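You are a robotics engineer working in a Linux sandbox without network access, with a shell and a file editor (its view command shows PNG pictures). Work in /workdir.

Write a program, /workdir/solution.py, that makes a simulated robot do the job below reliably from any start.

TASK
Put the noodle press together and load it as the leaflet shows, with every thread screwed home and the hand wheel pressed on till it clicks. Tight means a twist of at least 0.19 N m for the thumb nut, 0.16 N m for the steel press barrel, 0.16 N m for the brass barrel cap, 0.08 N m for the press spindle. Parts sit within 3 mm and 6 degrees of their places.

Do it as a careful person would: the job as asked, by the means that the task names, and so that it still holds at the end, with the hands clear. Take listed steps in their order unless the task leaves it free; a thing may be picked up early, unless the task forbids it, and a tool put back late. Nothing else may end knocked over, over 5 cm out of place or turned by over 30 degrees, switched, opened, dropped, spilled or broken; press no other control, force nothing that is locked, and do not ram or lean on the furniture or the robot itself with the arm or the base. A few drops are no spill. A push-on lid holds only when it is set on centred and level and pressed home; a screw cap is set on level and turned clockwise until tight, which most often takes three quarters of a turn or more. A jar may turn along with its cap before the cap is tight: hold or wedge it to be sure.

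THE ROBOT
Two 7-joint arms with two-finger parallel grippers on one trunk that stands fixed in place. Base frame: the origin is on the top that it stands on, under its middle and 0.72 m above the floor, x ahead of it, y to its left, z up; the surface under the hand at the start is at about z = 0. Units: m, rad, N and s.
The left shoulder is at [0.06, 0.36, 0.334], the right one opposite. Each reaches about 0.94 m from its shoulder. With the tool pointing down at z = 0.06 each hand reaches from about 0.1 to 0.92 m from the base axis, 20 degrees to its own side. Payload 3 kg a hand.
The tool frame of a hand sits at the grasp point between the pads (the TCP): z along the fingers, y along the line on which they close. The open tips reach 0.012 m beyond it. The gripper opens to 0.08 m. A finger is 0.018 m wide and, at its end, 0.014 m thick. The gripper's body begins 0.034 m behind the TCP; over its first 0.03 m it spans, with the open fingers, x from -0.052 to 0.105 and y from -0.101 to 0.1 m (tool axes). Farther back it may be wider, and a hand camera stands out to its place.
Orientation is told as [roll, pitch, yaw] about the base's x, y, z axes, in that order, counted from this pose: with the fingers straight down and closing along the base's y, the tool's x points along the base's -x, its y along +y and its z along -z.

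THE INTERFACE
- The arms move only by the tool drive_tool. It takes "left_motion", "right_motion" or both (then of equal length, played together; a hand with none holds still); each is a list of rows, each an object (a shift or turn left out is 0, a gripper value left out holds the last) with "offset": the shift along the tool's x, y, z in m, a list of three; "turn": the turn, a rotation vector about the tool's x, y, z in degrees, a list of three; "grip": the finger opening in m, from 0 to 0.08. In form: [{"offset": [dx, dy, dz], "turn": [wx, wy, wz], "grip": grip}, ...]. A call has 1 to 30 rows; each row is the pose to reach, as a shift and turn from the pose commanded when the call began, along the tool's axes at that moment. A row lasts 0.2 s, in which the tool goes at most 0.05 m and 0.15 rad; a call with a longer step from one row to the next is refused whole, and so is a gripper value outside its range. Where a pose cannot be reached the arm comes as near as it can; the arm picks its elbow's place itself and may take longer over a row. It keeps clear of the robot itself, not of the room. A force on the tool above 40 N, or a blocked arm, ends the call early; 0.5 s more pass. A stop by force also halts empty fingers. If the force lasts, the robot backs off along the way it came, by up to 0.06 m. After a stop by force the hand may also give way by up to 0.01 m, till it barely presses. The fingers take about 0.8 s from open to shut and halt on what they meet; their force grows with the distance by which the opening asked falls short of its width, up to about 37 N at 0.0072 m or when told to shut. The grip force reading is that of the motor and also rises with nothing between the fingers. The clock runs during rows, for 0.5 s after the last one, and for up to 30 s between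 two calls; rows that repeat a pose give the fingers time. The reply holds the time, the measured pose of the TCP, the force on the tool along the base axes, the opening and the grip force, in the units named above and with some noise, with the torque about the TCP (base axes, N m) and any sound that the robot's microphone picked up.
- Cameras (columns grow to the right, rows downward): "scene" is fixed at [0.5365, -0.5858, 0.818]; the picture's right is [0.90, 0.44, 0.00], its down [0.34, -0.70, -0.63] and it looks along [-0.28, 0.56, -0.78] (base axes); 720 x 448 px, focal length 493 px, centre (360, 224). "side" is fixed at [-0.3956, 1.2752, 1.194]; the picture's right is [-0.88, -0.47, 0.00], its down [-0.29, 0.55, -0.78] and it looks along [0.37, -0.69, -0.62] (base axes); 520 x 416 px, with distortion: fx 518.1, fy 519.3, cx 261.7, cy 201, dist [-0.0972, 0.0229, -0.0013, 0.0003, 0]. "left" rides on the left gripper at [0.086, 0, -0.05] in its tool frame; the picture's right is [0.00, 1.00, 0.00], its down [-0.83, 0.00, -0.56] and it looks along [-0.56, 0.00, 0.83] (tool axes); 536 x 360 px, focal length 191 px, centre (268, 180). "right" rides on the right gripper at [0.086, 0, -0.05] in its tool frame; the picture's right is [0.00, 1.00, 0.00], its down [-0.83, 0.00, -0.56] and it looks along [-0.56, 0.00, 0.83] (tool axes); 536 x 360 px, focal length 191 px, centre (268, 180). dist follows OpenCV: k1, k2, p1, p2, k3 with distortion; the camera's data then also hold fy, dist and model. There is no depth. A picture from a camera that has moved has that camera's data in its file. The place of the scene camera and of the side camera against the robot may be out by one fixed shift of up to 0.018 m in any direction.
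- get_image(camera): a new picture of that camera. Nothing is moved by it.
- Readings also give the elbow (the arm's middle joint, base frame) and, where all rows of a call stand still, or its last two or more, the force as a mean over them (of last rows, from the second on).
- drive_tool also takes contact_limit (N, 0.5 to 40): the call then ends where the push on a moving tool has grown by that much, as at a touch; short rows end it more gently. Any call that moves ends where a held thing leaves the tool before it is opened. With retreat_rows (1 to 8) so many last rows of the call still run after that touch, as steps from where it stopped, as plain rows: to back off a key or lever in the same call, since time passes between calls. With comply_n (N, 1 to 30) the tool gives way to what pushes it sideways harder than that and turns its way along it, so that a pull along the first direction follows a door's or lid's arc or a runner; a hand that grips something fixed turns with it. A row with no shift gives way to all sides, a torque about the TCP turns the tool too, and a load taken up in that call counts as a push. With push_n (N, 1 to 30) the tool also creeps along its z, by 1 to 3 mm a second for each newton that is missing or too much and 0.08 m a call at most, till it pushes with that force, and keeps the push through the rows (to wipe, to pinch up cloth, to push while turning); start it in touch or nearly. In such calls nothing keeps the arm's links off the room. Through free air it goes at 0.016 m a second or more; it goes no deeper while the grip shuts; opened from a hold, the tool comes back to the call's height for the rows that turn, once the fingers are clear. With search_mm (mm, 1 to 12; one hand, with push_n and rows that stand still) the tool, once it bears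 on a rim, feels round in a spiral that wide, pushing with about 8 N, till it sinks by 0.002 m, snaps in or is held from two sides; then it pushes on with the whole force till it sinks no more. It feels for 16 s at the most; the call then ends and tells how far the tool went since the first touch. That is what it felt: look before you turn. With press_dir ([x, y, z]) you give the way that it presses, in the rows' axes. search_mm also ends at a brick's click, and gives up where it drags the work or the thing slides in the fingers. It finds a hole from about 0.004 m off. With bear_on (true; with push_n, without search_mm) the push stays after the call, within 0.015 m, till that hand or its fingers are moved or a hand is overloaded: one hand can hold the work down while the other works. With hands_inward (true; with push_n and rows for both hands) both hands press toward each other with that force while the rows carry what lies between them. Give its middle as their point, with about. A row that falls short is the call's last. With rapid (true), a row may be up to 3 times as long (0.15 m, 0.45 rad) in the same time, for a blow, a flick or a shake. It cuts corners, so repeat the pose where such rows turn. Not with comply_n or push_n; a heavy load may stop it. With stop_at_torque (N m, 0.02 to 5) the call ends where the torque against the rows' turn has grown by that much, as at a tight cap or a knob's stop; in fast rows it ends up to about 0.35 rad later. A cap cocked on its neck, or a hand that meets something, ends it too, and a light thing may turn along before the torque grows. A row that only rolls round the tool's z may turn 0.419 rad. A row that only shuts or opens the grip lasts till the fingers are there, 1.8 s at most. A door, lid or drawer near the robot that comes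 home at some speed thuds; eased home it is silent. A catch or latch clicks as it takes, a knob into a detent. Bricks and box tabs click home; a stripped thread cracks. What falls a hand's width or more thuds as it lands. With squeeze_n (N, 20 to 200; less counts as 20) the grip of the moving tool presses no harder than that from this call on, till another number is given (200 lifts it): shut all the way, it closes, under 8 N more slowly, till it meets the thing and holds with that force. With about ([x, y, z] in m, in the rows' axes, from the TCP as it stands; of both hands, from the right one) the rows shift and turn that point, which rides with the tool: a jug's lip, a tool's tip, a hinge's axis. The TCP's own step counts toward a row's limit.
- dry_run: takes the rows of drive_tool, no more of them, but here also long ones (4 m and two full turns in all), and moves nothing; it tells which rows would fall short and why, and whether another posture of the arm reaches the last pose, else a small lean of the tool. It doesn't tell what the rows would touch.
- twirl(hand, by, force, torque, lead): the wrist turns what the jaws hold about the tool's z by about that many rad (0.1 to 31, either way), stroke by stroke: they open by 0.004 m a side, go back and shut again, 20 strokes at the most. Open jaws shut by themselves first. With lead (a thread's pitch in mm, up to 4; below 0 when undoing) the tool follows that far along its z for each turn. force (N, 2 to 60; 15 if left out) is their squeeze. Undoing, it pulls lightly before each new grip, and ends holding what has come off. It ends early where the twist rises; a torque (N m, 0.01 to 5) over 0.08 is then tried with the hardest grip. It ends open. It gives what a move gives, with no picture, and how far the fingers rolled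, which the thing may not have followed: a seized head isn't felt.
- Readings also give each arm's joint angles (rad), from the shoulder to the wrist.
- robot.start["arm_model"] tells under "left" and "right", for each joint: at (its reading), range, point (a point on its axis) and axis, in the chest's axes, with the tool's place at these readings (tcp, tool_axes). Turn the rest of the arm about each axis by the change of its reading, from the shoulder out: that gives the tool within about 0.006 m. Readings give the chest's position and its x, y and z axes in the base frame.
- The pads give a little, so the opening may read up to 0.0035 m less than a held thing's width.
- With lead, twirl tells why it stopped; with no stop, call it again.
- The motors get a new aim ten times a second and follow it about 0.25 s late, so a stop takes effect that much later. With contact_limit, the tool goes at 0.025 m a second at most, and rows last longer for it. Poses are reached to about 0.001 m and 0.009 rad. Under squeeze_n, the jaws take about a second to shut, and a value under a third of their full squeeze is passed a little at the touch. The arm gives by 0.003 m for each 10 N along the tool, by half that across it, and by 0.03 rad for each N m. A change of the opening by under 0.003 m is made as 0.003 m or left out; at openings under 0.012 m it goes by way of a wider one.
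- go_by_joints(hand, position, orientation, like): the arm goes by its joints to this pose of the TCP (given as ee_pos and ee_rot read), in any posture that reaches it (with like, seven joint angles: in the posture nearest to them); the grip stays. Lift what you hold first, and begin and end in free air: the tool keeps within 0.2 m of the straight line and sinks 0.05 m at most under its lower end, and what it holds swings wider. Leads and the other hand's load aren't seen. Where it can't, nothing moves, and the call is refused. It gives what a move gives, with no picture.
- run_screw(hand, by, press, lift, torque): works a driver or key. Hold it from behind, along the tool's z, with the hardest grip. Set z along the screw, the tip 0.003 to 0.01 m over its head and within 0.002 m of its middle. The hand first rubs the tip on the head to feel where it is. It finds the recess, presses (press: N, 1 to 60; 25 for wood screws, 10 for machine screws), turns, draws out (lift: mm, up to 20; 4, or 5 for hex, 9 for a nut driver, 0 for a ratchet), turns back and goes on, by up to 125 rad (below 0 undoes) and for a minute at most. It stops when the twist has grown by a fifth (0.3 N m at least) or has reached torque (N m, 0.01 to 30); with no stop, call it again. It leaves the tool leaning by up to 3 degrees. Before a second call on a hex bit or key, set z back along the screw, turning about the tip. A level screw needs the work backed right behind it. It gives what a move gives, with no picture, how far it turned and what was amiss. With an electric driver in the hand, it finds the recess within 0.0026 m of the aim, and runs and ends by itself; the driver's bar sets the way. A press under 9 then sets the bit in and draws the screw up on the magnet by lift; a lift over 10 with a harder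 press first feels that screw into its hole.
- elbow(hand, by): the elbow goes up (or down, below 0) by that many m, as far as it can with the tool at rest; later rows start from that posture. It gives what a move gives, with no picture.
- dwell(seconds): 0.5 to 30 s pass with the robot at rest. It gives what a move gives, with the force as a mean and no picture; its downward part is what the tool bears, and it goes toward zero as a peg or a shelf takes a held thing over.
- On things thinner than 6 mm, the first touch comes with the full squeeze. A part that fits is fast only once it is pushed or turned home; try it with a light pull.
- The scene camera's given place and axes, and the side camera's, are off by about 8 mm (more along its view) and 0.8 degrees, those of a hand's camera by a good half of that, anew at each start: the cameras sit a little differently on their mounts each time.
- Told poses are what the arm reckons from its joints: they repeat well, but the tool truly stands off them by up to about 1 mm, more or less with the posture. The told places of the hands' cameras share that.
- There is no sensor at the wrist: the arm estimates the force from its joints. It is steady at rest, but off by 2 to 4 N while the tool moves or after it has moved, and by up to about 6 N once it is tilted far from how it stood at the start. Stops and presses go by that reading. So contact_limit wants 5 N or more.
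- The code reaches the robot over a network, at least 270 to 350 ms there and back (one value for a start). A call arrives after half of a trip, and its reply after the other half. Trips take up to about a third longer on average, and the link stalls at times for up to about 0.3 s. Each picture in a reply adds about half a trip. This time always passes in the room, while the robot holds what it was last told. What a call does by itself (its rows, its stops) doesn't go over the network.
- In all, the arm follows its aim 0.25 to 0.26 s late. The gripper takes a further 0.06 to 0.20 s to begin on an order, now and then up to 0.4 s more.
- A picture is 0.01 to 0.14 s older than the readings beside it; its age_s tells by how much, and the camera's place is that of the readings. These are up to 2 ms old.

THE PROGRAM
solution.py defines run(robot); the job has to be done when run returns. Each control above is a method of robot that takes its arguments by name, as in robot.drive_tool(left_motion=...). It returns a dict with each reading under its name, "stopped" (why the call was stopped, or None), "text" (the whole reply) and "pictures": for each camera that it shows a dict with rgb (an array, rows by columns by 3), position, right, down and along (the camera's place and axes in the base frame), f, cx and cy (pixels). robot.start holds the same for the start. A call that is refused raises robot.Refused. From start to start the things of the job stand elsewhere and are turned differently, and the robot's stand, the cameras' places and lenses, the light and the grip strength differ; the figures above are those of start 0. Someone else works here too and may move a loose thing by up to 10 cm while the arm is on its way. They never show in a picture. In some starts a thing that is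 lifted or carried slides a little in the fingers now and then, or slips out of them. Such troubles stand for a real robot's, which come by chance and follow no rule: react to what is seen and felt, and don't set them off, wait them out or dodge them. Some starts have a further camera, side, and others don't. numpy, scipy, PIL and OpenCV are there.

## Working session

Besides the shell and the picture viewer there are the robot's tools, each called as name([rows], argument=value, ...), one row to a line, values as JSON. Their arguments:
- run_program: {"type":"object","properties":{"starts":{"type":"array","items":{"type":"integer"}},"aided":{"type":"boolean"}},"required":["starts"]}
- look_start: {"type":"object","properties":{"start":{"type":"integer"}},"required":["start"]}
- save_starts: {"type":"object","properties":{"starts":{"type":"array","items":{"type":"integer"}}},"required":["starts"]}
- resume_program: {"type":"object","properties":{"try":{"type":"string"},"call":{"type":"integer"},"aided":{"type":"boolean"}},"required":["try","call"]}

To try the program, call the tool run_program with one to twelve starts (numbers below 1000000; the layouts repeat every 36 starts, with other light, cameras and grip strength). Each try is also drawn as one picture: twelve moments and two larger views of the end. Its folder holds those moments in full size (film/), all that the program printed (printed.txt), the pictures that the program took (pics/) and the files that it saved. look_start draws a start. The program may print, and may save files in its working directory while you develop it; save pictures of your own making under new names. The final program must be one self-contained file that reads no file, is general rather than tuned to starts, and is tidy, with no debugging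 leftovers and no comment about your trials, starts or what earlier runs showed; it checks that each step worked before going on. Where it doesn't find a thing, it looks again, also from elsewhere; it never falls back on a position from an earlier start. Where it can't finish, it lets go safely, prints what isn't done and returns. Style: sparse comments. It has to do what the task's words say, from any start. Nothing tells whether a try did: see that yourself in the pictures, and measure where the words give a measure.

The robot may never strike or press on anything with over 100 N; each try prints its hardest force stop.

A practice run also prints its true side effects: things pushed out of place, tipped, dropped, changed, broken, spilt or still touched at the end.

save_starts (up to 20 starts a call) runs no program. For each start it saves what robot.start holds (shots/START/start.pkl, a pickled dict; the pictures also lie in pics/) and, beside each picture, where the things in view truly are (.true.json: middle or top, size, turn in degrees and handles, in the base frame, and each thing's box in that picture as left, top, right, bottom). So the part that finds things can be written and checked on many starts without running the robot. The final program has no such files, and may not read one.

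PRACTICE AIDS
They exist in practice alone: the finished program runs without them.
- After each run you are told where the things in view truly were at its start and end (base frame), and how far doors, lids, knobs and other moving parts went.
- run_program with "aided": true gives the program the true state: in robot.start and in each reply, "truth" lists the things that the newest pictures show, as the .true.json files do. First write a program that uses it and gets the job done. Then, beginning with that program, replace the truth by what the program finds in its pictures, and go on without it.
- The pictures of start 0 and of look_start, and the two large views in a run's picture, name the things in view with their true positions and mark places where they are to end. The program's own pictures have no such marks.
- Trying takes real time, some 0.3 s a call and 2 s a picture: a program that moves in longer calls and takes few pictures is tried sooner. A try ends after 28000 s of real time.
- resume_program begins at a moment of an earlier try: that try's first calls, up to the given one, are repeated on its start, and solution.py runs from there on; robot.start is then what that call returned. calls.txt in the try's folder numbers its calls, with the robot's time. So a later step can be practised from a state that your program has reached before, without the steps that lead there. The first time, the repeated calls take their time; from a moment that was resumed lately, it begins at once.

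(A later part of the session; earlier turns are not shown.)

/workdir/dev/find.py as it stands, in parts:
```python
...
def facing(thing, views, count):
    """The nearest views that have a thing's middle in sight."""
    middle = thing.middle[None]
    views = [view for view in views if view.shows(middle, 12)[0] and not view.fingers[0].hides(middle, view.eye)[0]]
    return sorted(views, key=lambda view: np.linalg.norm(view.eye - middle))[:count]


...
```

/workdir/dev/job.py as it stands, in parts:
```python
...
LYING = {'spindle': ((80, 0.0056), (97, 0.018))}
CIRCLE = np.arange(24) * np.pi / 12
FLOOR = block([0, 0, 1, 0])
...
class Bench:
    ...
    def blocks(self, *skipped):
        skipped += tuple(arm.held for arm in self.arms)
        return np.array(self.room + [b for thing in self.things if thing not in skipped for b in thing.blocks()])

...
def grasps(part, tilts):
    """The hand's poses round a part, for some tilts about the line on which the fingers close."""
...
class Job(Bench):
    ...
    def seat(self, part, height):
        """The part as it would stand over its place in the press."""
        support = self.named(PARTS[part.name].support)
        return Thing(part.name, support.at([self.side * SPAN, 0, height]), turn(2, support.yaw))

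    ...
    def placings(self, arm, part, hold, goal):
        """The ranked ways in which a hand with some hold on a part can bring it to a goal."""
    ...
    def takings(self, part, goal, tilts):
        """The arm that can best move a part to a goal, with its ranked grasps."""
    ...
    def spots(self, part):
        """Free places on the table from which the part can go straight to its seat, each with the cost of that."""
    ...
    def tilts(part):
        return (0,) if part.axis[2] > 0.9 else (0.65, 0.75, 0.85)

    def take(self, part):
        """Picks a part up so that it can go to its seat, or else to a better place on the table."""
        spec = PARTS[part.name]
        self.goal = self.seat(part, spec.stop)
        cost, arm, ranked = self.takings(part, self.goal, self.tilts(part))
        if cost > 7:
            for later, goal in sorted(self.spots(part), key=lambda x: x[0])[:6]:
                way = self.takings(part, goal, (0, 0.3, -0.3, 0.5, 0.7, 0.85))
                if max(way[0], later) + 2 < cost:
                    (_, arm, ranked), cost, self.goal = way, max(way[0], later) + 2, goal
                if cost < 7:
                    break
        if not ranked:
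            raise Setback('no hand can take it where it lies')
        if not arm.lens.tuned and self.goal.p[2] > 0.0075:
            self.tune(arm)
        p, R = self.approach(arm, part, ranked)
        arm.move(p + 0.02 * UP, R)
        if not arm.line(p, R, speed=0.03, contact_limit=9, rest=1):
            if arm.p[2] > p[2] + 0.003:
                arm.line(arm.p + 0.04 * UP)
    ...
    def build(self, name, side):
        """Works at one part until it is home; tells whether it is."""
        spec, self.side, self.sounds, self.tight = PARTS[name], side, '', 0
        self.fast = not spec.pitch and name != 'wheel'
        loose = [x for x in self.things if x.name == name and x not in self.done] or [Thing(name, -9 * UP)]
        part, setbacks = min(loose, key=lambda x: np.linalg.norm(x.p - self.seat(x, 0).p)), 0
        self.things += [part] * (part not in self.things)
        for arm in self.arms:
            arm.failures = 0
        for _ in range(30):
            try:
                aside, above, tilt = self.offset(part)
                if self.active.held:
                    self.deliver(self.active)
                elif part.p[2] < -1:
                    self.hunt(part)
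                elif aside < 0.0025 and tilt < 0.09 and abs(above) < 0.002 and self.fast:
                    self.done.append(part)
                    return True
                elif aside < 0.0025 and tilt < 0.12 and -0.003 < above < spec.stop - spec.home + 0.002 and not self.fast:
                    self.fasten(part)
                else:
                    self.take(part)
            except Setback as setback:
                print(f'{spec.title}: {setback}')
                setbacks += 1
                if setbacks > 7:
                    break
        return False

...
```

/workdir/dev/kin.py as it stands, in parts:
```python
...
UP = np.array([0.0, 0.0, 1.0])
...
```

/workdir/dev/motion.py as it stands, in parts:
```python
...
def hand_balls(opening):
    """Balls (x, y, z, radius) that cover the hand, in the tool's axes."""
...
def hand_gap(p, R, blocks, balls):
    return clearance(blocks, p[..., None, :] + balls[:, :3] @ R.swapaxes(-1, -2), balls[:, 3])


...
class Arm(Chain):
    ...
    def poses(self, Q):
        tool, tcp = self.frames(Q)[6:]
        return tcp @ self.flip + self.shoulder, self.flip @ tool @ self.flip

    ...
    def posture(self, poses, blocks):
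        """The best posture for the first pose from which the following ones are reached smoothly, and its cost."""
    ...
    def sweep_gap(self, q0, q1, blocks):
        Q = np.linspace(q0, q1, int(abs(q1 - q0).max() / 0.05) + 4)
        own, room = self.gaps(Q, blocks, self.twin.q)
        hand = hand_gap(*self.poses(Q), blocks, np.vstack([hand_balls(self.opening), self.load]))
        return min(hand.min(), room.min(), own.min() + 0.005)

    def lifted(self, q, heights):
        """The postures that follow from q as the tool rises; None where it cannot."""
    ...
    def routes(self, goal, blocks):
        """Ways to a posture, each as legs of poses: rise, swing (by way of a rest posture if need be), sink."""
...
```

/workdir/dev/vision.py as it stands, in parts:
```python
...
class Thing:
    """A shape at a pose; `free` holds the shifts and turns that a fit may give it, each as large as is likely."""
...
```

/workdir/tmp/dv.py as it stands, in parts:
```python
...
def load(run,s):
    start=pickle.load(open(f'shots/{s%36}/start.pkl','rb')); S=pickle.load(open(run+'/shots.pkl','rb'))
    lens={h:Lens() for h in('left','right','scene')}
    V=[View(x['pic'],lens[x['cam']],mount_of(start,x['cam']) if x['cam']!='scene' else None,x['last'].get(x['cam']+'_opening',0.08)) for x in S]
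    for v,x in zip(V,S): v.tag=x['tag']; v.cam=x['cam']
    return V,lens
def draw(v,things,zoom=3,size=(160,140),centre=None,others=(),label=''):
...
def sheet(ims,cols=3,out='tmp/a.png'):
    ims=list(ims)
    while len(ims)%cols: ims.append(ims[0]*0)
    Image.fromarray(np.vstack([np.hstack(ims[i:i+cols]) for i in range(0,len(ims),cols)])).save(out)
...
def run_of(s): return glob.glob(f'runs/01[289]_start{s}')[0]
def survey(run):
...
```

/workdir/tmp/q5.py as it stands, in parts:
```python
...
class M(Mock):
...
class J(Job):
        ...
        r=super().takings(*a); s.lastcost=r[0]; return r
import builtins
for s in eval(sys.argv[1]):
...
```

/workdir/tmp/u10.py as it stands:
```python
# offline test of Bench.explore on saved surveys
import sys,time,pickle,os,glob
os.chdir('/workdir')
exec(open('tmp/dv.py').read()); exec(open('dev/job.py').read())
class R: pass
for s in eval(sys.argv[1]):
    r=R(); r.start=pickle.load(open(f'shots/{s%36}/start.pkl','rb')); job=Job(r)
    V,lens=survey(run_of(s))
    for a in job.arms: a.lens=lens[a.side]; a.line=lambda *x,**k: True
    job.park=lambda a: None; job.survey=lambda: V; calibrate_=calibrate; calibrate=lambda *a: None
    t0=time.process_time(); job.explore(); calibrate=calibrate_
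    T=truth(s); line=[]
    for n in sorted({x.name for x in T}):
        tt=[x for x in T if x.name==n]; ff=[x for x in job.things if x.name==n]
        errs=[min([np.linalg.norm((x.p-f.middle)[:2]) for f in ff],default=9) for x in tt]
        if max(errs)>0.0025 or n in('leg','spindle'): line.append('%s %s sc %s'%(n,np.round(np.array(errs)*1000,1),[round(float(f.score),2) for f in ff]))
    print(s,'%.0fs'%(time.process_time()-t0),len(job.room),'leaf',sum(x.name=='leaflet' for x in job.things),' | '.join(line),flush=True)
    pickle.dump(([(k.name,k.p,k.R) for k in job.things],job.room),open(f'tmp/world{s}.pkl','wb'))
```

```bash
cd /workdir; python3 - <<'EOF'
s=open('dev/job.py').read()
s=s.replace("""            for later, goal in sorted(self.spots(part), key=lambda x: x[0])[:6]:
                way = self.takings(part, goal, (0, 0.3, -0.3, 0.5, 0.7, 0.85))
                if max(way[0], later) + 2 < cost:
                    (_, arm, ranked), cost, self.goal = way, max(way[0], later) + 2, goal
                if cost < 7:
                    break
""","""            for later, goal in sorted(self.spots(part), key=lambda x: x[0]):
                if cost < max(later + 2, 7):
                    break
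                way = self.takings(part, goal, (0, 0.3, -0.3, 0.5, 0.7, 0.85))
                if max(way[0], later) + 2 < cost:
                    (_, arm, ranked), cost, self.goal = way, max(way[0], later) + 2, goal
""")
s=s.replace("if setbacks > 7:","if setbacks > LIMIT:").replace("CIRCLE = ","LIMIT = 7\nCIRCLE = ",1)
open('dev/job.py','w').write(s)
EOF
sed -i 's/^import builtins/import builtins; LIMIT=1/' tmp/q5.py
export OMP_NUM_THREADS=1 OPENBLAS_NUM_THREADS=1
python3 tmp/u10.py "[47]"
(timeout 1500 python3 tmp/q5.py "range(36,54)" > tmp/o1.txt 2>&1 &) ; timeout 540 python3 tmp/q5.py "range(54,72)" > tmp/o2.txt 2>&1; cat tmp/o1.txt tmp/o2.txt
```

```text
47 22s 73 leaf 4 leg [1.7 1.4] sc [0.24, 0.23] | spindle [1.4] sc [0.69]
36 0 OK cpu 16 sim 1357 calls 581 pics 132 r l r r r r r relay die r l l l relay dough l r l [spindle: the left hand did not get where it was sent] relay spindle r r
37 1 BAD cpu 4 sim 361 calls 172 pics 41 r r r r r r [thumb nut: the right arm found no way] [thumb nut: the right arm found no way] FAILED nut [the right arm found no way]
38 2 BAD cpu 3 sim 256 calls 150 pics 37 l relay dish l l r [leg: the right hand did not get where it was sent] [leg: the right hand did not get where it was sent] FAILED leg relay leg
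39 3 BAD cpu 8 sim 486 calls 236 pics 53 r r r l relay bridge r r l relay nut [thumb nut: the left arm found no way] [thumb nut: the left arm has no way to its rest] FAILED nut [the left arm has no way to its rest]
40 4 BAD cpu 5 sim 411 calls 196 pics 47 r l r r r r [thumb nut: the right arm found no way] [thumb nut: the right arm found no way] FAILED nut [the right arm found no way]
41 5 BAD cpu 2 sim 96 calls 54 pics 12 l [leg: no hand can take it where it lies] [leg: no hand can take it where it lies] FAILED leg
42 6 BAD cpu 1 sim 173 calls 99 pics 23 r r r [bridge: no hand can take it where it lies] [bridge: no hand can take it where it lies] FAILED bridge
43 7 OK cpu 9 sim 1286 calls 532 pics 125 r r l r relay bridge r r r r l relay ring l l l r r r r
44 8 BAD cpu 1 sim 199 calls 115 pics 30 r l l [bridge: no hand can take it where it lies] [bridge: no hand can take it where it lies] FAILED bridge
45 9 BAD cpu 4 sim 555 calls 248 pics 59 r r r r r r r [seal ring: the left arm found no way] [seal ring: the left arm has no way to its rest] FAILED ring [the left arm has no way to its rest]
46 10 BAD cpu 9 sim 774 calls 370 pics 85 r l r r r r relay nut r r l relay ring l l [barrel: the left hand did not get where it was sent] [barrel: the left hand did not get where it was sent] FAILED barrel relay barrel
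47 11 OK cpu 13 sim 1314 calls 547 pics 123 [catch dish: the right arm found no way] l relay dish l l r r r r relay nut r l l l l l r l r
48 12 OK cpu 18 sim 1409 calls 597 pics 131 r l l l l relay nut l r relay nut l r r r relay barrel r l relay dough l l l l r
49 13 BAD cpu 10 sim 671 calls 312 pics 72 l l r r r r relay nut r r r l [barrel: the left arm found no way] [barrel: the left arm found no way] FAILED barrel [the left arm found no way]
50 14 BAD cpu 23 sim 1090 calls 469 pics 109 r l r r r relay nut r r r r relay ring r l l l l [spindle: no hand can take it where it lies] [spindle: no hand can take it where it lies] FAILED spindle
51 15 OK cpu 13 sim 1289 calls 542 pics 123 r r r r l l l relay die l l l relay barrel l l r l l l
52 16 OK cpu 29 sim 1558 calls 682 pics 146 l l l l l l r relay die l r relay ring l r relay barrel l r relay dough l l r relay cap l l relay spindle [spindle: the right arm found no way] l [hand wheel: the right arm found no way] r relay wheel l
53 17 OK cpu 17 sim 1353 calls 568 pics 131 r relay dish r l l l r r r l relay ring l l l l r r relay spindle r r
54 18 BAD cpu 2 sim 170 calls 98 pics 24 r r r [bridge: no hand can take it where it lies] [bridge: no hand can take it where it lies] FAILED bridge
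55 19 BAD cpu 21 sim 1092 calls 453 pics 102 r l r r l r l l l l l relay piston r l [spindle: the left arm found no way] [spindle: the left arm found no way] FAILED spindle
56 20 BAD cpu 2 sim 213 calls 116 pics 29 r l l [bridge: no hand can take it where it lies] [bridge: no hand can take it where it lies] FAILED bridge
57 21 OK cpu 11 sim 1283 calls 531 pics 122 r l r r r r r r l l r l l relay spindle l l
58 22 BAD cpu 5 sim 544 calls 237 pics 57 r r r r r relay nut r r [die: the left arm found no way] [die: the left arm has no way to its rest] FAILED die [the left arm has no way to its rest]
59 23 BAD cpu 17 sim 1087 calls 464 pics 105 r l r r r relay nut r l r r r r r l [spindle: no hand can take it where it lies] [spindle: no hand can take it where it lies] FAILED spindle
60 24 OK cpu 19 sim 1425 calls 603 pics 131 l l r r r r relay nut r l relay die r l l l r l relay cap r r relay spindle l l
61 25 BAD cpu 15 sim 1005 calls 454 pics 103 r l r r [thumb nut: the left arm was held up on its way] l l r r relay ring r r l l relay piston l r relay cap [barrel cap: the right arm found no way] [barrel cap: the right arm has no way to its rest] FAILED cap [the right arm has no way to its rest]
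62 26 BAD cpu 2 sim 218 calls 123 pics 30 r l r [bridge: no hand can take it where it lies] [bridge: no hand can take it where it lies] FAILED bridge
63 27 BAD cpu 3 sim 347 calls 185 pics 42 r relay dish r r r r r [thumb nut: the right hand did not get where it was sent] [thumb nut: the right hand did not get where it was sent] FAILED nut
64 28 BAD cpu 6 sim 702 calls 331 pics 77 r r r r r r relay nut r l l l [barrel: the left hand did not get where it was sent] [barrel: the left hand did not get where it was sent] FAILED barrel [the left hand did not get where it was sent]
65 29 OK cpu 21 sim 1442 calls 623 pics 139 l l l l relay bridge l l r relay nut r l l l r relay dough r l l r relay spindle l l relay wheel l
66 30 OK cpu 22 sim 1360 calls 581 pics 131 r l r r r [thumb nut: the right arm found no way] l relay nut l l l l l l r l relay spindle r [hand wheel: the left arm was held up on its way] l relay wheel l
67 31 BAD cpu 2 sim 175 calls 105 pics 24 l l l [bridge: no hand can take it where it lies] [bridge: no hand can take it where it lies] FAILED bridge
68 32 OK cpu 11 sim 1303 calls 550 pics 127 l l r r l relay nut l l l l l l r r relay cap r l r
69 33 OK cpu 14 sim 1355 calls 572 pics 132 r l r r r r relay nut r l l relay ring l l l relay dough l l r l r
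70 34 BAD cpu 14 sim 1134 calls 497 pics 113 r l l l l l l r relay ring r [barrel: the right hand did not get where it was sent] relay barrel r l l l r [spindle: the right arm found no way] [spindle: the right arm found no way] FAILED spindle relay spindle
71 35 BAD cpu 1 sim 174 calls 101 pics 24 r r r [bridge: no hand can take it where it lies] [bridge: no hand can take it where it lies] FAILED bridge
```

```bash
cd /workdir; cat > tmp/q9.py <<'EOF'
src=open('/workdir/tmp/q5.py').read().split('import builtins')[0]; exec(src)
np.set_printoptions(precision=3,suppress=True,linewidth=170)
for s in eval(sys.argv[1]):
  r=M(pickle.load(open(f'shots/{s%36}/start.pkl','rb'))); job=J(r); job.notes=[]; job.pics=0
  W,job.room=pickle.load(open(f'tmp/world{s}.pkl','rb')); job.things=[Thing(*x) for x in W]; job.active=job.arms[1]
  for name,job.side in STEPS:
    part=min([x for x in job.things if x.name==name and x not in job.done],key=lambda x: np.linalg.norm(x.p-job.seat(x,0).p))
    goal=job.seat(part,PARTS[name].stop); B=job.blocks(part); cost=job.takings(part,goal,job.tilts(part))[0]
    if cost>5:
      line=''
      for arm in job.arms:
        G=[];C=[];C0=[]
        for p,R in grasps(part,job.tilts(part)):
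            balls=hand_balls(min(PARTS[name].width+0.018,0.08))
            G.append(hand_gap(p[None],R[None],B,balls)[0]); C.append(arm.posture([(p+0.05*UP,R),(p,R)],B)[1])
        G=np.array(G);C=np.array(C); hold=R.T@(part.p-p),R.T@part.R
        pl=[x[0] for x in job.placings(arm,part,hold,goal)] if name!='spindle' else [0]
        line+=' | %s r %.2f gap %.0f post %.1f both %.1f place %.1f'%(arm.side[0],np.linalg.norm((part.p-arm.shoulder)[:2]),G.max()*1000,C.min(),np.where(G>0.0005,C+3*np.clip(1-G/0.02,0,9)**2,np.inf).min(),min(pl,default=np.inf))
      print(s%36,name,part.p[:2].round(2),'%.1f'%cost,line,flush=True)
    h=job.seat(part,PARTS[name].home); part.p,part.R=h.p,h.R; job.done.append(part)
EOF
export OMP_NUM_THREADS=1 OPENBLAS_NUM_THREADS=1
python3 tmp/q9.py "range(42,54)" > tmp/o1.txt & python3 tmp/q9.py "range(54,66)" > tmp/o2.txt; wait; cat tmp/o1.txt tmp/o2.txt
```

```text
6 bridge [ 0.39 -0.  ] inf  | l r 0.49 gap -7 post 0.1 both inf place 1.1 | r r 0.48 gap -7 post 0.1 both inf place 1.1
6 nut [0.2  0.21] inf  | l r 0.20 gap 48 post inf both inf place 0.5 | r r 0.59 gap 48 post inf both inf place 0.3
6 ring [ 0.21 -0.31] inf  | l r 0.68 gap 40 post inf both inf place 2.0 | r r 0.16 gap 40 post inf both inf place 2.0
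6 spindle [0.3  0.04] inf  | l r 0.40 gap -3 post 0.3 both inf place 0.0 | r r 0.46 gap -3 post 0.8 both inf place 0.0
7 bridge [0.14 0.19] inf  | l r 0.19 gap 35 post inf both inf place 0.3 | r r 0.56 gap 35 post inf both inf place 0.1
7 ring [ 0.12 -0.22] inf  | l r 0.58 gap 60 post inf both inf place 2.0 | r r 0.15 gap 60 post inf both inf place 2.0
8 bridge [0.12 0.07] inf  | l r 0.30 gap -7 post 3.8 both inf place 0.4 | r r 0.43 gap -7 post 2.7 both inf place 0.4
8 nut [0.2  0.22] inf  | l r 0.20 gap 60 post inf both inf place 0.6 | r r 0.59 gap 60 post inf both inf place 0.4
8 ring [ 0.17 -0.19] inf  | l r 0.56 gap 47 post inf both inf place 2.0 | r r 0.20 gap 47 post inf both inf place 2.0
8 spindle [0.58 0.23] 6.0  | l r 0.54 gap 2 post 3.0 both inf place 0.0 | r r 0.78 gap 2 post 2.4 both 4.8 place 0.0
9 dough [ 0.16 -0.22] inf  | l r 0.59 gap 39 post inf both inf place 1.6 | r r 0.18 gap 39 post inf both inf place 1.6
9 spindle [0.27 0.39] 5.6  | l r 0.21 gap 13 post 3.7 both 4.1 place 0.0 | r r 0.78 gap 13 post 6.2 both 6.5 place 0.0
10 nut [0.2  0.21] inf  | l r 0.20 gap 38 post inf both inf place 0.6 | r r 0.59 gap 38 post inf both inf place 0.4
10 ring [ 0.16 -0.19] inf  | l r 0.56 gap 17 post inf both inf place 2.0 | r r 0.20 gap 17 post inf both inf place 2.0
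10 spindle [0.46 0.15] inf  | l r 0.46 gap -9 post 0.7 both inf place 0.0 | r r 0.65 gap -9 post 0.1 both inf place 0.0
11 dish [0.22 0.3 ] 5.6  | l r 0.17 gap 10 post inf both inf place 0.2 | r r 0.68 gap 10 post 3.4 both 5.5 place 0.2
11 nut [0.16 0.2 ] inf  | l r 0.19 gap 23 post inf both inf place 0.5 | r r 0.57 gap 23 post inf both inf place 0.3
12 nut [0.36 0.21] inf  | l r 0.34 gap -5 post 0.4 both inf place 0.3 | r r 0.64 gap -5 post 0.1 both inf place 1.4
12 nut [0.19 0.2 ] inf  | l r 0.20 gap 37 post inf both inf place 0.4 | r r 0.58 gap 37 post inf both inf place 0.7
12 barrel [ 0.2  -0.32] inf  | l r 0.69 gap 51 post inf both inf place 0.0 | r r 0.14 gap 51 post inf both inf place 0.1
12 dough [ 0.31 -0.43] inf  | l r 0.82 gap 60 post inf both inf place 1.5 | r r 0.25 gap 60 post inf both inf place 1.6
13 nut [0.14 0.25] inf  | l r 0.14 gap 21 post inf both inf place 0.6 | r r 0.61 gap 21 post inf both inf place 0.4
13 wheel [ 0.12 -0.23] inf  | l r 0.60 gap 17 post inf both inf place 0.1 | r r 0.14 gap 17 post inf both inf place 0.1
14 nut [0.23 0.29] inf  | l r 0.19 gap 43 post inf both inf place 0.4 | r r 0.67 gap 43 post inf both inf place 0.5
14 ring [ 0.14 -0.2 ] inf  | l r 0.57 gap 23 post inf both inf place 2.0 | r r 0.17 gap 23 post inf both inf place 2.0
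14 spindle [0.29 0.07] inf  | l r 0.37 gap -1 post 2.3 both inf place 0.0 | r r 0.49 gap -1 post 0.6 both inf place 0.0
15 die [ 0.23 -0.32] inf  | l r 0.70 gap 22 post inf both inf place 2.1 | r r 0.17 gap 22 post inf both inf place 2.1
15 barrel [ 0.31 -0.44] inf  | l r 0.84 gap 40 post inf both inf place 0.0 | r r 0.27 gap 40 post inf both inf place 0.1
16 die [ 0.2 -0.6] inf  | l r 0.97 gap 17 post inf both inf place 2.1 | r r 0.28 gap 17 post inf both inf place inf
16 ring [ 0.19 -0.52] inf  | l r 0.89 gap 23 post inf both inf place 2.0 | r r 0.20 gap 23 post inf both inf place inf
16 barrel [ 0.1  -0.61] inf  | l r 0.97 gap 60 post inf both inf place 0.0 | r r 0.25 gap 60 post inf both inf place inf
16 dough [ 0.48 -0.61] inf  | l r 1.05 gap 33 post inf both inf place 1.5 | r r 0.49 gap 33 post 0.1 both 0.1 place inf
16 cap [ 0.28 -0.51] inf  | l r 0.90 gap 41 post inf both inf place 2.0 | r r 0.27 gap 41 post inf both inf place inf
16 spindle [0.48 0.02] inf  | l r 0.54 gap 5 post 2.2 both 6.6 place 0.0 | r r 0.57 gap 5 post 2.5 both 4.7 place 0.0
17 dish [0.2  0.27] inf  | l r 0.17 gap 48 post inf both inf place 0.2 | r r 0.65 gap 48 post inf both inf place 0.2
17 ring [ 0.19 -0.24] inf  | l r 0.62 gap 27 post inf both inf place 2.0 | r r 0.18 gap 27 post inf both inf place 2.0
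17 spindle [0.17 0.08] inf  | l r 0.30 gap 25 post 1.0 both 2.4 place 0.0 | r r 0.45 gap 25 post inf both inf place 0.0
18 bridge [0.43 0.01] inf  | l r 0.51 gap 0 post 0.1 both inf place 0.4 | r r 0.52 gap 0 post 0.1 both inf place 0.4
18 die [ 0.08 -0.18] inf  | l r 0.54 gap 60 post inf both inf place 2.1 | r r 0.18 gap 60 post inf both inf place 2.1
19 piston [ 0.21 -0.25] inf  | l r 0.63 gap 28 post inf both inf place 1.7 | r r 0.19 gap 28 post inf both inf place 1.7
19 cap [ 0.17 -0.18] 5.4  | l r 0.56 gap 33 post 2.8 both 2.8 place 2.2 | r r 0.21 gap 33 post inf both inf place 2.2
19 spindle [0.11 0.22] 8.0  | l r 0.15 gap 12 post 5.9 both 6.4 place 0.0 | r r 0.58 gap 12 post inf both inf place 0.0
20 bridge [0.42 0.11] inf  | l r 0.44 gap -7 post 0.1 both inf place 0.4 | r r 0.59 gap -7 post 0.1 both inf place 0.1
20 die [ 0.11 -0.18] inf  | l r 0.54 gap 41 post inf both inf place 2.1 | r r 0.19 gap 41 post inf both inf place 2.1
20 spindle [0.04 0.22] inf  | l r 0.14 gap 7 post inf both inf place 0.0 | r r 0.58 gap 7 post inf both inf place 0.0
20 wheel [0.16 0.18] inf  | l r 0.20 gap 48 post inf both inf place 0.1 | r r 0.55 gap 48 post inf both inf place 0.1
21 spindle [0.48 0.32] inf  | l r 0.43 gap 5 post inf both inf place 0.0 | r r 0.80 gap 5 post inf both inf place 0.0
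22 nut [0.19 0.25] inf  | l r 0.17 gap 27 post inf both inf place 0.5 | r r 0.63 gap 27 post inf both inf place 0.4
22 cap [ 0.25 -0.29] 5.1  | l r 0.67 gap 60 post 2.8 both 2.8 place 2.0 | r r 0.21 gap 60 post inf both inf place 2.0
22 spindle [0.12 0.16] inf  | l r 0.21 gap 12 post 3.8 both 4.5 place 0.0 | r r 0.52 gap 12 post inf both inf place 0.0
23 nut [0.19 0.24] inf  | l r 0.18 gap 40 post inf both inf place 0.4 | r r 0.61 gap 40 post inf both inf place 0.6
23 spindle [0.47 0.22] inf  | l r 0.44 gap -2 post 0.6 both inf place 0.0 | r r 0.71 gap -2 post inf both inf place 0.0
24 nut [0.19 0.2 ] inf  | l r 0.20 gap 23 post inf both inf place 1.5 | r r 0.58 gap 23 post inf both inf place 0.4
24 die [0.09 0.23] inf  | l r 0.13 gap 13 post inf both inf place 2.1 | r r 0.59 gap 13 post inf both inf place 2.1
24 cap [ 0.24 -0.27] inf  | l r 0.65 gap 60 post inf both inf place 2.0 | r r 0.20 gap 60 post inf both inf place 2.1
24 spindle [0.3  0.27] inf  | l r 0.26 gap 17 post 1.5 both 1.6 place 0.0 | r r 0.68 gap 17 post 2.8 both 3.1 place 0.0
25 bridge [ 0.42 -0.13] inf  | l r 0.61 gap -1 post 0.1 both inf place 0.1 | r r 0.43 gap -1 post 0.1 both inf place 0.4
25 ring [ 0.09 -0.22] inf  | l r 0.58 gap 14 post inf both inf place 2.0 | r r 0.15 gap 14 post inf both inf place 2.0
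25 piston [ 0.32 -0.4 ] inf  | l r 0.81 gap 44 post inf both inf place 1.6 | r r 0.27 gap 44 post inf both inf place 1.7
25 cap [ 0.24 -0.5 ] inf  | l r 0.88 gap 60 post inf both inf place 2.0 | r r 0.23 gap 60 post inf both inf place 2.0
25 wheel [ 0.33 -0.27] inf  | l r 0.69 gap 36 post inf both inf place 0.1 | r r 0.29 gap 36 post inf both inf place 0.1
26 bridge [ 0.42 -0.01] inf  | l r 0.52 gap -2 post 0.1 both inf place 0.4 | r r 0.51 gap -2 post 0.1 both inf place 0.4
27 dish [0.1  0.22] inf  | l r 0.14 gap 30 post inf both inf place 0.2 | r r 0.58 gap 30 post inf both inf place 0.2
27 dough [ 0.16 -0.24] inf  | l r 0.61 gap 60 post inf both inf place 1.6 | r r 0.15 gap 60 post inf both inf place 1.6
27 spindle [0.25 0.22] inf  | l r 0.24 gap 6 post inf both inf place 0.0 | r r 0.61 gap 6 post inf both inf place 0.0
28 bridge [ 0.43 -0.01] inf  | l r 0.52 gap 0 post 0.1 both inf place 0.3 | r r 0.50 gap 0 post 0.1 both inf place 0.4
28 nut [0.41 0.32] inf  | l r 0.35 gap -4 post 0.2 both inf place 0.6 | r r 0.76 gap -4 post 0.1 both inf place 0.4
28 spindle [0.55 0.36] inf  | l r 0.49 gap 1 post 0.1 both 2.8 place 0.0 | r r 0.87 gap 1 post 3.3 both inf place 0.0
29 bridge [ 0.42 -0.08] inf  | l r 0.57 gap -1 post 0.1 both inf place 0.1 | r r 0.46 gap -1 post 0.1 both inf place 0.4
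29 nut [0.09 0.2 ] inf  | l r 0.16 gap 19 post inf both inf place 0.4 | r r 0.56 gap 19 post inf both inf place 0.5
29 dough [ 0.31 -0.49] inf  | l r 0.89 gap 60 post inf both inf place 1.5 | r r 0.28 gap 60 post inf both inf place 1.6
29 spindle [0.51 0.16] inf  | l r 0.49 gap 19 post inf both inf place 0.0 | r r 0.68 gap 19 post 0.8 both 0.8 place 0.0
29 wheel [ 0.13 -0.22] inf  | l r 0.59 gap 20 post inf both inf place 0.1 | r r 0.15 gap 20 post inf both inf place 0.1
```

```bash
cd /workdir; python3 - <<'EOF'
s=open('tmp/q5.py').read()
s=s.replace("import builtins","""np.set_printoptions(precision=3,suppress=True,linewidth=200)
if len(sys.argv)>2:
    _tr=Arm.travel
    def tr(a,goal,blocks,then=(),grip=None):
        r=_tr(a,goal,blocks,then,grip)
        if not r:
            hs=(0,0.025,0.05,0.08,0.11,0.15,0.2,0.25)
            builtins.print('NOWAY',a.side,'from',a.p,a.R[:,2],a.q,'to',a.poses(goal)[0][0],a.poses(goal)[1][0][:,2],goal,'routes',len(list(a.routes(goal,blocks))),'lifts',[[round(a.sweep_gap(q,q,blocks)*1000) for q in a.lifted(x,hs) if q is not None] for x in (a.q,goal)])
        return r
    Arm.travel=tr
    _mv=Arm.move
    def mv(a,*p,**k):
        p0=a.p
        try: _mv(a,*p,**k)
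        except Setback:
            import traceback; builtins.print('SHORT',a.side,p0,'->',p[0],a.R[:,2],a.q,traceback.extract_stack()[-2].name); raise
    Arm.move=mv
import builtins""")
open('tmp/q5.py','w').write(s)
EOF
export OMP_NUM_THREADS=1 OPENBLAS_NUM_THREADS=1
python3 tmp/q5.py "[37,38,39,40,45,46]" v | awk '/NOWAY/{n++; if(n>2) next} !/NOWAY/{n=0} {print}' | cut -c1-420 > tmp/o1.txt & python3 tmp/q5.py "[49,58,63,64,55]" v | awk '/NOWAY/{n++; if(n>2) next} !/NOWAY/{n=0} {print}' | cut -c1-420 > tmp/o2.txt; wait; cat tmp/o1.txt tmp/o2.txt
```

```text
NOWAY right from [0.285 0.327 0.059] [ 0.  0. -1.] [ 1.306  0.895 -0.065  1.427  0.07   0.822 -2.448] to [0.316 0.167 0.14 ] [-0. -0. -1.] [ 1.113  0.383  0.007  2.088 -0.004  0.671 -0.448] routes 0 lifts [[-6], [31, 56, 60, 60, 60, 60, 60, 60]]
NOWAY right from [0.285 0.327 0.059] [ 0.  0. -1.] [ 1.306  0.895 -0.065  1.427  0.07   0.822 -2.448] to [0.316 0.167 0.14 ] [ 0.  0. -1.] [ 1.069  0.383  0.051  2.087 -0.031  0.672 -3.048] routes 0 lifts [[-6], [31, 57, 60, 60, 60, 60, 60, 60]]
37 1 BAD cpu 7 sim 361 calls 172 pics 41 r r r r r r [thumb nut: the right arm found no way] [thumb nut: the right arm found no way] FAILED nut [the right arm found no way]
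SHORT right [ 0.316 -0.132  0.117] -> [ 0.316 -0.132  0.09 ] [ 0.  0. -1.] [ 1.152 -0.042 -0.442  2.902 -0.065  0.278 -0.798] insert
SHORT right [ 0.316 -0.132  0.117] -> [ 0.316 -0.132  0.09 ] [ 0.  0. -1.] [ 1.152 -0.042 -0.442  2.902 -0.065  0.278 -0.798] insert
38 2 BAD cpu 4 sim 256 calls 150 pics 37 l relay dish l l r [leg: the right hand did not get where it was sent] [leg: the right hand did not get where it was sent] FAILED leg relay leg
NOWAY left from [0.314 0.05  0.075] [ 0.  0. -1.] [ 1.376  0.19  -0.427  2.704  0.293  0.275 -0.898] to [0.12  0.03  0.064] [ 0. -0. -1.] [ 1.384  0.103  0.006  2.905 -0.004  0.134 -1.748] routes 0 lifts [[7, 8], [16, 23, 48, 54, 60, 60, 60, 60]]
NOWAY left from [0.314 0.05  0.075] [ 0.  0. -1.] [ 1.376  0.19  -0.427  2.704  0.293  0.275 -0.898] to [0.12  0.03  0.064] [ 0. -0. -1.] [ 1.41   0.103 -0.016  2.905  0.012  0.134 -1.498] routes 0 lifts [[7, 8], [17, 23, 48, 60, 60, 60, 60, 60]]
39 3 BAD cpu 10 sim 486 calls 236 pics 53 r r r l relay bridge r r l relay nut [thumb nut: the left arm found no way] [thumb nut: the left arm has no way to its rest] FAILED nut [the left arm has no way to its rest]
NOWAY right from [0.291 0.3   0.059] [ 0.  0. -1.] [ 1.544  0.867 -0.371  1.551  0.396  0.799  0.752] to [0.316 0.068 0.14 ] [ 0.  0. -1.] [ 1.081  0.183 -0.047  2.403  0.016  0.556 -0.548] routes 0 lifts [[-27], [32, 57, 60, 60, 60, 60, 60, 60]]
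NOWAY right from [0.291 0.3   0.059] [ 0.  0. -1.] [ 1.544  0.867 -0.371  1.551  0.396  0.799  0.752] to [0.316 0.068 0.14 ] [-0. -0. -1.] [ 1.031  0.182  0.001  2.403 -0.     0.556 -0.798] routes 0 lifts [[-27], [31, 56, 60, 60, 60, 60, 60, 60]]
40 4 BAD cpu 9 sim 411 calls 196 pics 47 r l r r r r [thumb nut: the right arm found no way] [thumb nut: the right arm found no way] FAILED nut [the right arm found no way]
NOWAY left from [0.314 0.101 0.075] [ 0.  0. -1.] [ 1.032  0.104 -0.21   2.829  0.102  0.213 -0.848] to [ 0.233 -0.091  0.064] [-0.  0. -1.] [ 1.197  0.347  0.006  2.441 -0.006  0.353 -1.148] routes 0 lifts [[7], [23, 26, 46, 60, 60, 60, 60, 60]]
NOWAY left from [0.314 0.101 0.075] [ 0.  0. -1.] [ 1.032  0.104 -0.21   2.829  0.102  0.213 -0.848] to [ 0.233 -0.091  0.064] [-0.  0. -1.] [ 1.235  0.347 -0.027  2.441  0.027  0.353 -0.648] routes 0 lifts [[7], [25, 29, 46, 60, 60, 60, 60, 60]]
45 9 BAD cpu 5 sim 555 calls 248 pics 59 r r r r r r r [seal ring: the left arm found no way] [seal ring: the left arm has no way to its rest] FAILED ring [the left arm has no way to its rest]
SHORT left [0.315 0.001 0.176] -> [0.315 0.001 0.148] [ 0. -0. -1.] [ 0.913 -0.023  0.04   2.593  0.002  0.572 -2.448] insert
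SHORT left [0.315 0.001 0.176] -> [0.315 0.001 0.148] [ 0. -0. -1.] [ 0.913 -0.023  0.04   2.593  0.002  0.572 -2.448] insert
46 10 BAD cpu 10 sim 774 calls 370 pics 85 r l r r r r relay nut r r l relay ring l l [barrel: the left hand did not get where it was sent] [barrel: the left hand did not get where it was sent] FAILED barrel relay barrel
NOWAY left from [ 0.279 -0.398  0.097] [ 0.  0. -1.] [-1.494 -1.264  2.363  0.87   0.787  1.241 -2.098] to [ 0.317 -0.     0.175] [-0.  0. -1.] [ 0.96  -0.041 -0.009  2.583 -0.001  0.6   -1.148] routes 0 lifts [[-42], [23, 48, 60, 60, 60, 60, 60, 60]]
NOWAY left from [ 0.279 -0.398  0.097] [ 0.  0. -1.] [-1.494 -1.264  2.363  0.87   0.787  1.241 -2.098] to [ 0.317 -0.     0.175] [-0.  0. -1.] [ 0.908 -0.041  0.044  2.583  0.003  0.6   -2.198] routes 0 lifts [[-42], [23, 48, 60, 60, 60, 60, 60, 60]]
49 13 BAD cpu 15 sim 671 calls 312 pics 72 l l r r r r relay nut r r r l [barrel: the left arm found no way] [barrel: the left arm found no way] FAILED barrel [the left arm found no way]
NOWAY left from [0.314 0.1   0.075] [ 0.  0. -1.] [ 1.032  0.105 -0.209  2.826  0.103  0.214 -0.848] to [ 0.313 -0.163  0.065] [ 0. -0. -1.] [ 1.095  0.533  0.024  2.092 -0.025  0.517  0.352] routes 0 lifts [[7], [26, 45, 60, 60, 60, 60, 60, 60]]
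NOWAY left from [0.314 0.1   0.075] [ 0.  0. -1.] [ 1.032  0.105 -0.209  2.826  0.103  0.214 -0.848] to [ 0.313 -0.163  0.065] [ 0.  0. -1.] [ 1.152  0.533 -0.03   2.092  0.031  0.517  0.052] routes 0 lifts [[7], [20, 45, 51, 60, 60, 60, 60, 60]]
58 22 BAD cpu 6 sim 544 calls 237 pics 57 r r r r r relay nut r r [die: the left arm found no way] [die: the left arm has no way to its rest] FAILED die [the left arm has no way to its rest]
SHORT right [ 0.266 -0.018  0.154] -> [ 0.266 -0.018  0.124] [ 0.  0. -1.] [ 1.342 -0.099 -0.325  2.728 -0.065  0.509 -0.498] fasten
SHORT right [ 0.266 -0.018  0.154] -> [ 0.266 -0.018  0.124] [ 0.  0. -1.] [ 1.342 -0.099 -0.325  2.728 -0.065  0.509 -0.498] fasten
63 27 BAD cpu 3 sim 347 calls 185 pics 42 r relay dish r r r r r [thumb nut: the right hand did not get where it was sent] [thumb nut: the right hand did not get where it was sent] FAILED nut
SHORT left [0.315 0.    0.176] -> [0.315 0.    0.148] [-0. -0. -1.] [ 0.99  -0.023 -0.037  2.593 -0.002  0.572 -1.398] insert
SHORT left [0.315 0.    0.176] -> [0.315 0.    0.148] [-0. -0. -1.] [ 0.99  -0.023 -0.037  2.593 -0.002  0.572 -1.398] insert
SHORT left [0.18  0.06  0.092] -> [0.18  0.06  0.058] [-0.  0. -1.] [ 1.303 -0.053 -0.122  2.962 -0.028  0.232 -1.148] deliver
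64 28 BAD cpu 6 sim 702 calls 331 pics 77 r r r r r r relay nut r l l l [barrel: the left hand did not get where it was sent] [barrel: the left hand did not get where it was sent] FAILED barrel [the left hand did not get where it was sent]
NOWAY left from [ 0.315 -0.     0.211] [ 0.  0. -1.] [ 1.794 -0.186 -0.854  2.56  -0.214  0.716 -0.198] to [0.08  0.194 0.07 ] [ 0.545  0.409 -0.732] [-2.322  1.48  -1.146  2.942  1.222  1.498 -1.398] routes 0 lifts [[32, 57, 60, 60, 60, 60, 60, 60], [12]]
NOWAY left from [ 0.315 -0.     0.211] [ 0.  0. -1.] [ 1.794 -0.186 -0.854  2.56  -0.214  0.716 -0.198] to [0.08  0.194 0.07 ] [ 0.545  0.409 -0.732] [-2.322  1.48  -1.146  2.942  1.222  1.498 -1.398] routes 0 lifts [[32, 57, 60, 60, 60, 60, 60, 60], [12]]
55 19 BAD cpu 23 sim 1092 calls 453 pics 102 r l r r l r l l l l l relay piston r l [spindle: the left arm found no way] [spindle: the left arm found no way] FAILED spindle
```

```bash
cd /workdir; cat > tmp/q10.py <<'EOF'
exec(open('/workdir/tmp/dv.py').read())
for run in [run_of(36),run_of(41)]+glob.glob('runs/017_start0')+glob.glob('runs/013_start0'):
    if not os.path.exists(run+'/shots.pkl'): continue
    S=pickle.load(open(run+'/shots.pkl','rb')); print(run)
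    for x in S[:22]:
        if x['cam']=='scene': continue
        h=x['cam']; print(h[0],np.array(x['last'][h+'_ee_pos']),np.array(x['last'][h+'_ee_rot']),np.array(x['last'][h+'_joint angles']))
EOF
python3 tmp/q10.py; python3 - <<'EOF'
import pickle
T=pickle.load(open('/workdir/tmp/T.pkl','rb'))
for s,t in T['press spindle']: print(s,t['centre'],t['yaw'],t.get('tilt'))
EOF
```

```text
runs/012_start36
l [0.28 0.64 0.24] [-0.01  0.45  0.9 ] [-0.56 -0.17 -0.34  2.46 -0.04  1.29  0.04]
l [0.42 0.4  0.24] [0.   0.46 0.1 ] [-0.15 -0.16  0.05  2.46  0.01  1.29 -0.01]
l [0.34 0.13 0.24] [ 0.01  0.45 -0.69] [ 0.26 -0.18  0.43  2.46  0.07  1.29 -0.06]
l [0.16 0.01 0.24] [-0.01  0.45 -1.3 ] [ 0.58 -0.23  0.71  2.47  0.13  1.3  -0.12]
l [ 0.25 -0.01  0.24] [-0.   -0.    2.19] [ 0.86 -0.26  0.24  2.6   0.08  0.79 -3.05]
l [0.44 0.1  0.26] [0.01 0.   2.68] [ 0.59 -0.16  0.01  2.46  0.01  0.84 -3.01]
l [0.47 0.44 0.26] [-0.   0.  -2.8] [ 0.12 -0.3  -0.32  2.58 -0.13  0.85 -2.91]
l [0.32 0.69 0.24] [ 0.    0.2  -0.61] [-0.48 -0.25 -0.36  2.58 -0.38  0.86 -1.18]
r [ 0.28 -0.64  0.24] [-0.01  0.45 -0.9 ] [-0.38 -0.19 -0.51  2.47 -0.08  1.29  0.08]
r [ 0.42 -0.4   0.24] [ 0.    0.45 -0.1 ] [ 0.01 -0.17 -0.11  2.47 -0.01  1.29  0.02]
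r [ 0.33 -0.13  0.24] [-0.    0.45  0.7 ] [ 0.41 -0.17  0.29  2.47  0.04  1.29 -0.04]
r [ 0.16 -0.01  0.24] [0.   0.45 1.3 ] [ 0.71 -0.19  0.58  2.46  0.09  1.3  -0.09]
r [0.25 0.01 0.24] [ 0.01 -0.   -2.19] [ 0.94 -0.25  0.17  2.61  0.05  0.79 -3.03]
r [ 0.44 -0.1   0.26] [-0.01 -0.   -2.69] [ 0.67 -0.16 -0.07  2.46 -0.01  0.85 -2.99]
r [ 0.47 -0.44  0.26] [-0.01  0.    2.81] [ 0.26 -0.32 -0.46  2.58 -0.18  0.85 -2.87]
r [ 0.32 -0.69  0.24] [-0.    0.21  0.6 ] [-0.37 -0.26 -0.47  2.58 -0.42  0.87 -1.13]
runs/012_start41
l [0.28 0.64 0.24] [0.   0.45 0.9 ] [-0.41 -0.18 -0.48  2.46 -0.07  1.29  0.07]
l [0.42 0.4  0.24] [-0.    0.44  0.1 ] [-0.01 -0.17 -0.09  2.47 -0.01  1.29  0.01]
l [0.33 0.13 0.24] [-0.01  0.45 -0.7 ] [ 0.39 -0.18  0.3   2.47  0.05  1.29 -0.05]
l [0.16 0.01 0.24] [-0.    0.45 -1.3 ] [ 0.69 -0.2   0.6   2.47  0.1   1.29 -0.09]
l [ 0.25 -0.01  0.24] [-0.   -0.    2.18] [ 0.93 -0.25  0.18  2.6   0.06  0.79 -3.05]
l [0.44 0.1  0.26] [ 0.   -0.    2.69] [ 0.66 -0.17 -0.06  2.46 -0.01  0.85 -2.99]
l [0.47 0.44 0.26] [ 0.  -0.  -2.8] [ 0.21 -0.31 -0.41  2.58 -0.16  0.85 -2.88]
l [0.32 0.69 0.24] [-0.   0.2 -0.6] [-0.4  -0.25 -0.44  2.57 -0.4   0.87 -1.16]
r [ 0.28 -0.64  0.24] [ 0.01  0.45 -0.9 ] [-1.36 -0.18  0.45  2.47  0.07  1.29 -0.07]
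r [ 0.42 -0.4   0.24] [-0.    0.46 -0.11] [-0.98 -0.24  0.87  2.46  0.16  1.31 -0.14]
r [ 0.33 -0.13  0.24] [-0.01  0.45  0.7 ] [-0.48 -0.41  1.15  2.46  0.31  1.35 -0.3 ]
r [ 0.16 -0.01  0.24] [-0.    0.44  1.3 ] [-0.02 -0.58  1.26  2.44  0.45  1.4  -0.43]
r [0.25 0.01 0.24] [ 0.    0.   -2.19] [ 0.57 -0.29  0.54  2.61  0.21  0.79 -3.15]
r [ 0.44 -0.1   0.26] [ 0.   -0.01 -2.68] [ 0.3  -0.17  0.3   2.46  0.07  0.85 -3.05]
r [ 0.47 -0.44  0.26] [-0.   0.   2.8] [-0.14 -0.29 -0.06  2.59 -0.02  0.84 -2.98]
r [ 0.32 -0.69  0.24] [0.01 0.2  0.6 ] [-0.74 -0.23 -0.09  2.58 -0.3   0.84 -1.23]
runs/017_start0
l [0.21 0.34 0.07] [-0.01  0.8  -0.22] [ 0.92  0.08 -0.73  2.94  0.04  0.95 -0.07]
r [ 0.33 -0.2   0.07] [ 0.    0.75 -0.21] [0.17 0.27 0.17 2.55 0.38 1.02 0.24]
r [0.32 0.06 0.24] [-0.   -0.65 -2.35] [ 0.18  0.48  0.89  1.85 -0.17  1.61 -2.76]
r [0.32 0.06 0.24] [-0.   -0.65 -2.35] [ 0.18  0.48  0.89  1.85 -0.17  1.61 -2.76]
r [0.32 0.06 0.21] [-0.01 -0.64 -2.34] [ 0.19  0.53  0.87  1.87 -0.2   1.55 -2.75]
r [0.32 0.06 0.2 ] [-0.01 -0.64 -2.34] [ 0.19  0.53  0.87  1.88 -0.2   1.53 -2.75]
r [0.32 0.06 0.2 ] [-0.01 -0.64 -2.34] [ 0.19  0.53  0.87  1.88 -0.2   1.53 -2.75]
r [0.34 0.08 0.24] [-0.01 -0.64 -2.34] [ 0.23  0.56  0.86  1.72 -0.2   1.67 -2.75]
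r [0.32 0.05 0.25] [0.   0.   1.31] [ 0.33 -0.1   0.68  2.4   0.09  0.82 -0.36]
r [0.32 0.05 0.21] [0.   0.   1.32] [ 0.33 -0.    0.69  2.43  0.    0.71 -0.31]
r [0.32 0.05 0.23] [ 0.01 -0.01 -0.61] [ 0.47 -0.06  0.55  2.42  0.04  0.76  1.6 ]
r [0.32 0.05 0.23] [-0.01 -0.    2.46] [ 0.46 -0.05  0.56  2.42  0.04  0.76 -1.48]
r [ 0.41 -0.23  0.06] [-0.01  0.    2.09] [ 0.15  0.16  0.16  2.8  -0.14  0.18 -1.65]
r [0.32 0.05 0.25] [0.   0.   1.31] [ 0.56 -0.08  0.45  2.39  0.05  0.83 -0.33]
r [0.32 0.05 0.21] [-0.    0.    1.31] [ 0.56 -0.02  0.45  2.43  0.01  0.73 -0.3 ]
r [0.32 0.05 0.21] [-0.01 -0.01  1.31] [ 0.56 -0.02  0.45  2.43  0.    0.71 -0.29]
r [0.32 0.05 0.24] [-0.   -0.01  1.3 ] [ 0.56 -0.08  0.45  2.41  0.05  0.81 -0.33]
runs/013_start0
r [ 0.09 -0.21  0.08] [0.   0.69 1.3 ] [ 0.25 -0.18  1.2   2.99  0.28  0.94 -0.17]
r [0.32 0.05 0.21] [-0.    0.7   0.79] [ 0.24  0.53  0.82  1.85 -0.16  1.61  0.39]
r [0.32 0.05 0.21] [-0.    0.7   0.79] [ 0.22  0.53  0.84  1.86 -0.17  1.61  0.39]
r [ 0.41 -0.07  0.08] [0.   0.   0.27] [ 0.05  0.32  0.56  2.52 -0.46  0.38  0.75]
r [0.32 0.05 0.2 ] [0.   0.   0.26] [ 0.07  0.01  0.94  2.43 -0.01  0.7   0.76]
r [0.32 0.05 0.22] [ 0.   -0.    0.26] [ 0.08 -0.04  0.94  2.42  0.05  0.74  0.72]
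r [ 0.29 -0.16  0.06] [ 0.    0.   -0.53] [-0.1   0.07  0.71  2.99 -0.41  0.11  1.54]
r [0.32 0.05 0.19] [ 0.01 -0.    0.26] [ 0.56  0.04  0.45  2.44 -0.02  0.66  0.77]
r [0.32 0.05 0.2 ] [0.  0.  1.2] [ 0.48  0.02  0.53  2.44 -0.01  0.69 -0.18]
0 [0.221, 0.336, 0.011] -13.0 80
1 [0.344, 0.248, 0.011] -55.0 80
2 [0.288, -0.071, 0.011] 75.0 80
3 [0.186, 0.239, 0.011] 115.0 80
4 [0.327, 0.136, 0.011] 164.0 80
5 [0.509, -0.152, 0.011] -149.0 80
6 [0.322, 0.024, 0.015] -32.0 99
7 [0.433, 0.16, 0.011] 167.0 80
8 [0.553, 0.222, 0.011] 10.0 80
9 [0.279, 0.359, 0.011] 101.0 80
10 [0.442, 0.124, 0.011] 38.0 80
11 [0.529, 0.255, 0.011] -44.0 80
12 [0.162, -0.017, 0.011] 167.0 80
13 [0.498, 0.226, 0.011] -68.0 80
14 [0.298, 0.102, 0.014] 150.0 96
15 [0.44, 0.134, 0.011] -175.0 80
16 [0.51, 0.01, 0.011] 161.0 80
17 [0.169, 0.107, 0.011] -140.0 80
18 [0.436, 0.224, 0.011] -173.0 80
19 [0.09, 0.202, 0.011] 38.0 80
20 [0.071, 0.216, 0.011] 121.0 80
21 [0.51, 0.307, 0.011] 151.0 80
22 [0.093, 0.147, 0.011] 17.0 80
23 [0.454, 0.201, 0.011] -39.0 80
24 [0.297, 0.302, 0.011] -135.0 80
25 [0.207, 0.246, 0.011] 119.0 80
26 [0.243, -0.131, 0.011] -25.0 80
27 [0.253, 0.19, 0.011] 98.0 80
28 [0.518, 0.359, 0.011] 4.0 80
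29 [0.533, 0.157, 0.011] 179.0 80
30 [0.478, 0.347, 0.011] -138.0 80
31 [0.159, -0.009, 0.011] 176.0 80
32 [0.527, 0.141, 0.011] -132.0 80
33 [0.224, 0.157, 0.011] 94.0 80
34 [0.375, -0.197, 0.011] -23.0 80
35 [0.273, 0.406, 0.011] -58.0 80
```

```bash
cd /workdir; cat > tmp/u12.py <<'EOF'
exec(open('/workdir/tmp/dv.py').read())
ims=[]
for s in (42,50,46,59,57,64):
    V,lens=survey(run_of(s)); W,room=pickle.load(open(f'tmp/world{s}.pkl','rb')); things=[Thing(*x) for x in W]
    sp=[t for t in things if t.name=='spindle'][0]
    for v in facing(sp,V,2): ims.append(draw(v,[sp],zoom=2.4,size=(150,120),label=str(s%36)))
sheet(ims,4)
EOF
OMP_NUM_THREADS=1 python3 tmp/u12.py
```

```text
(no output)
```

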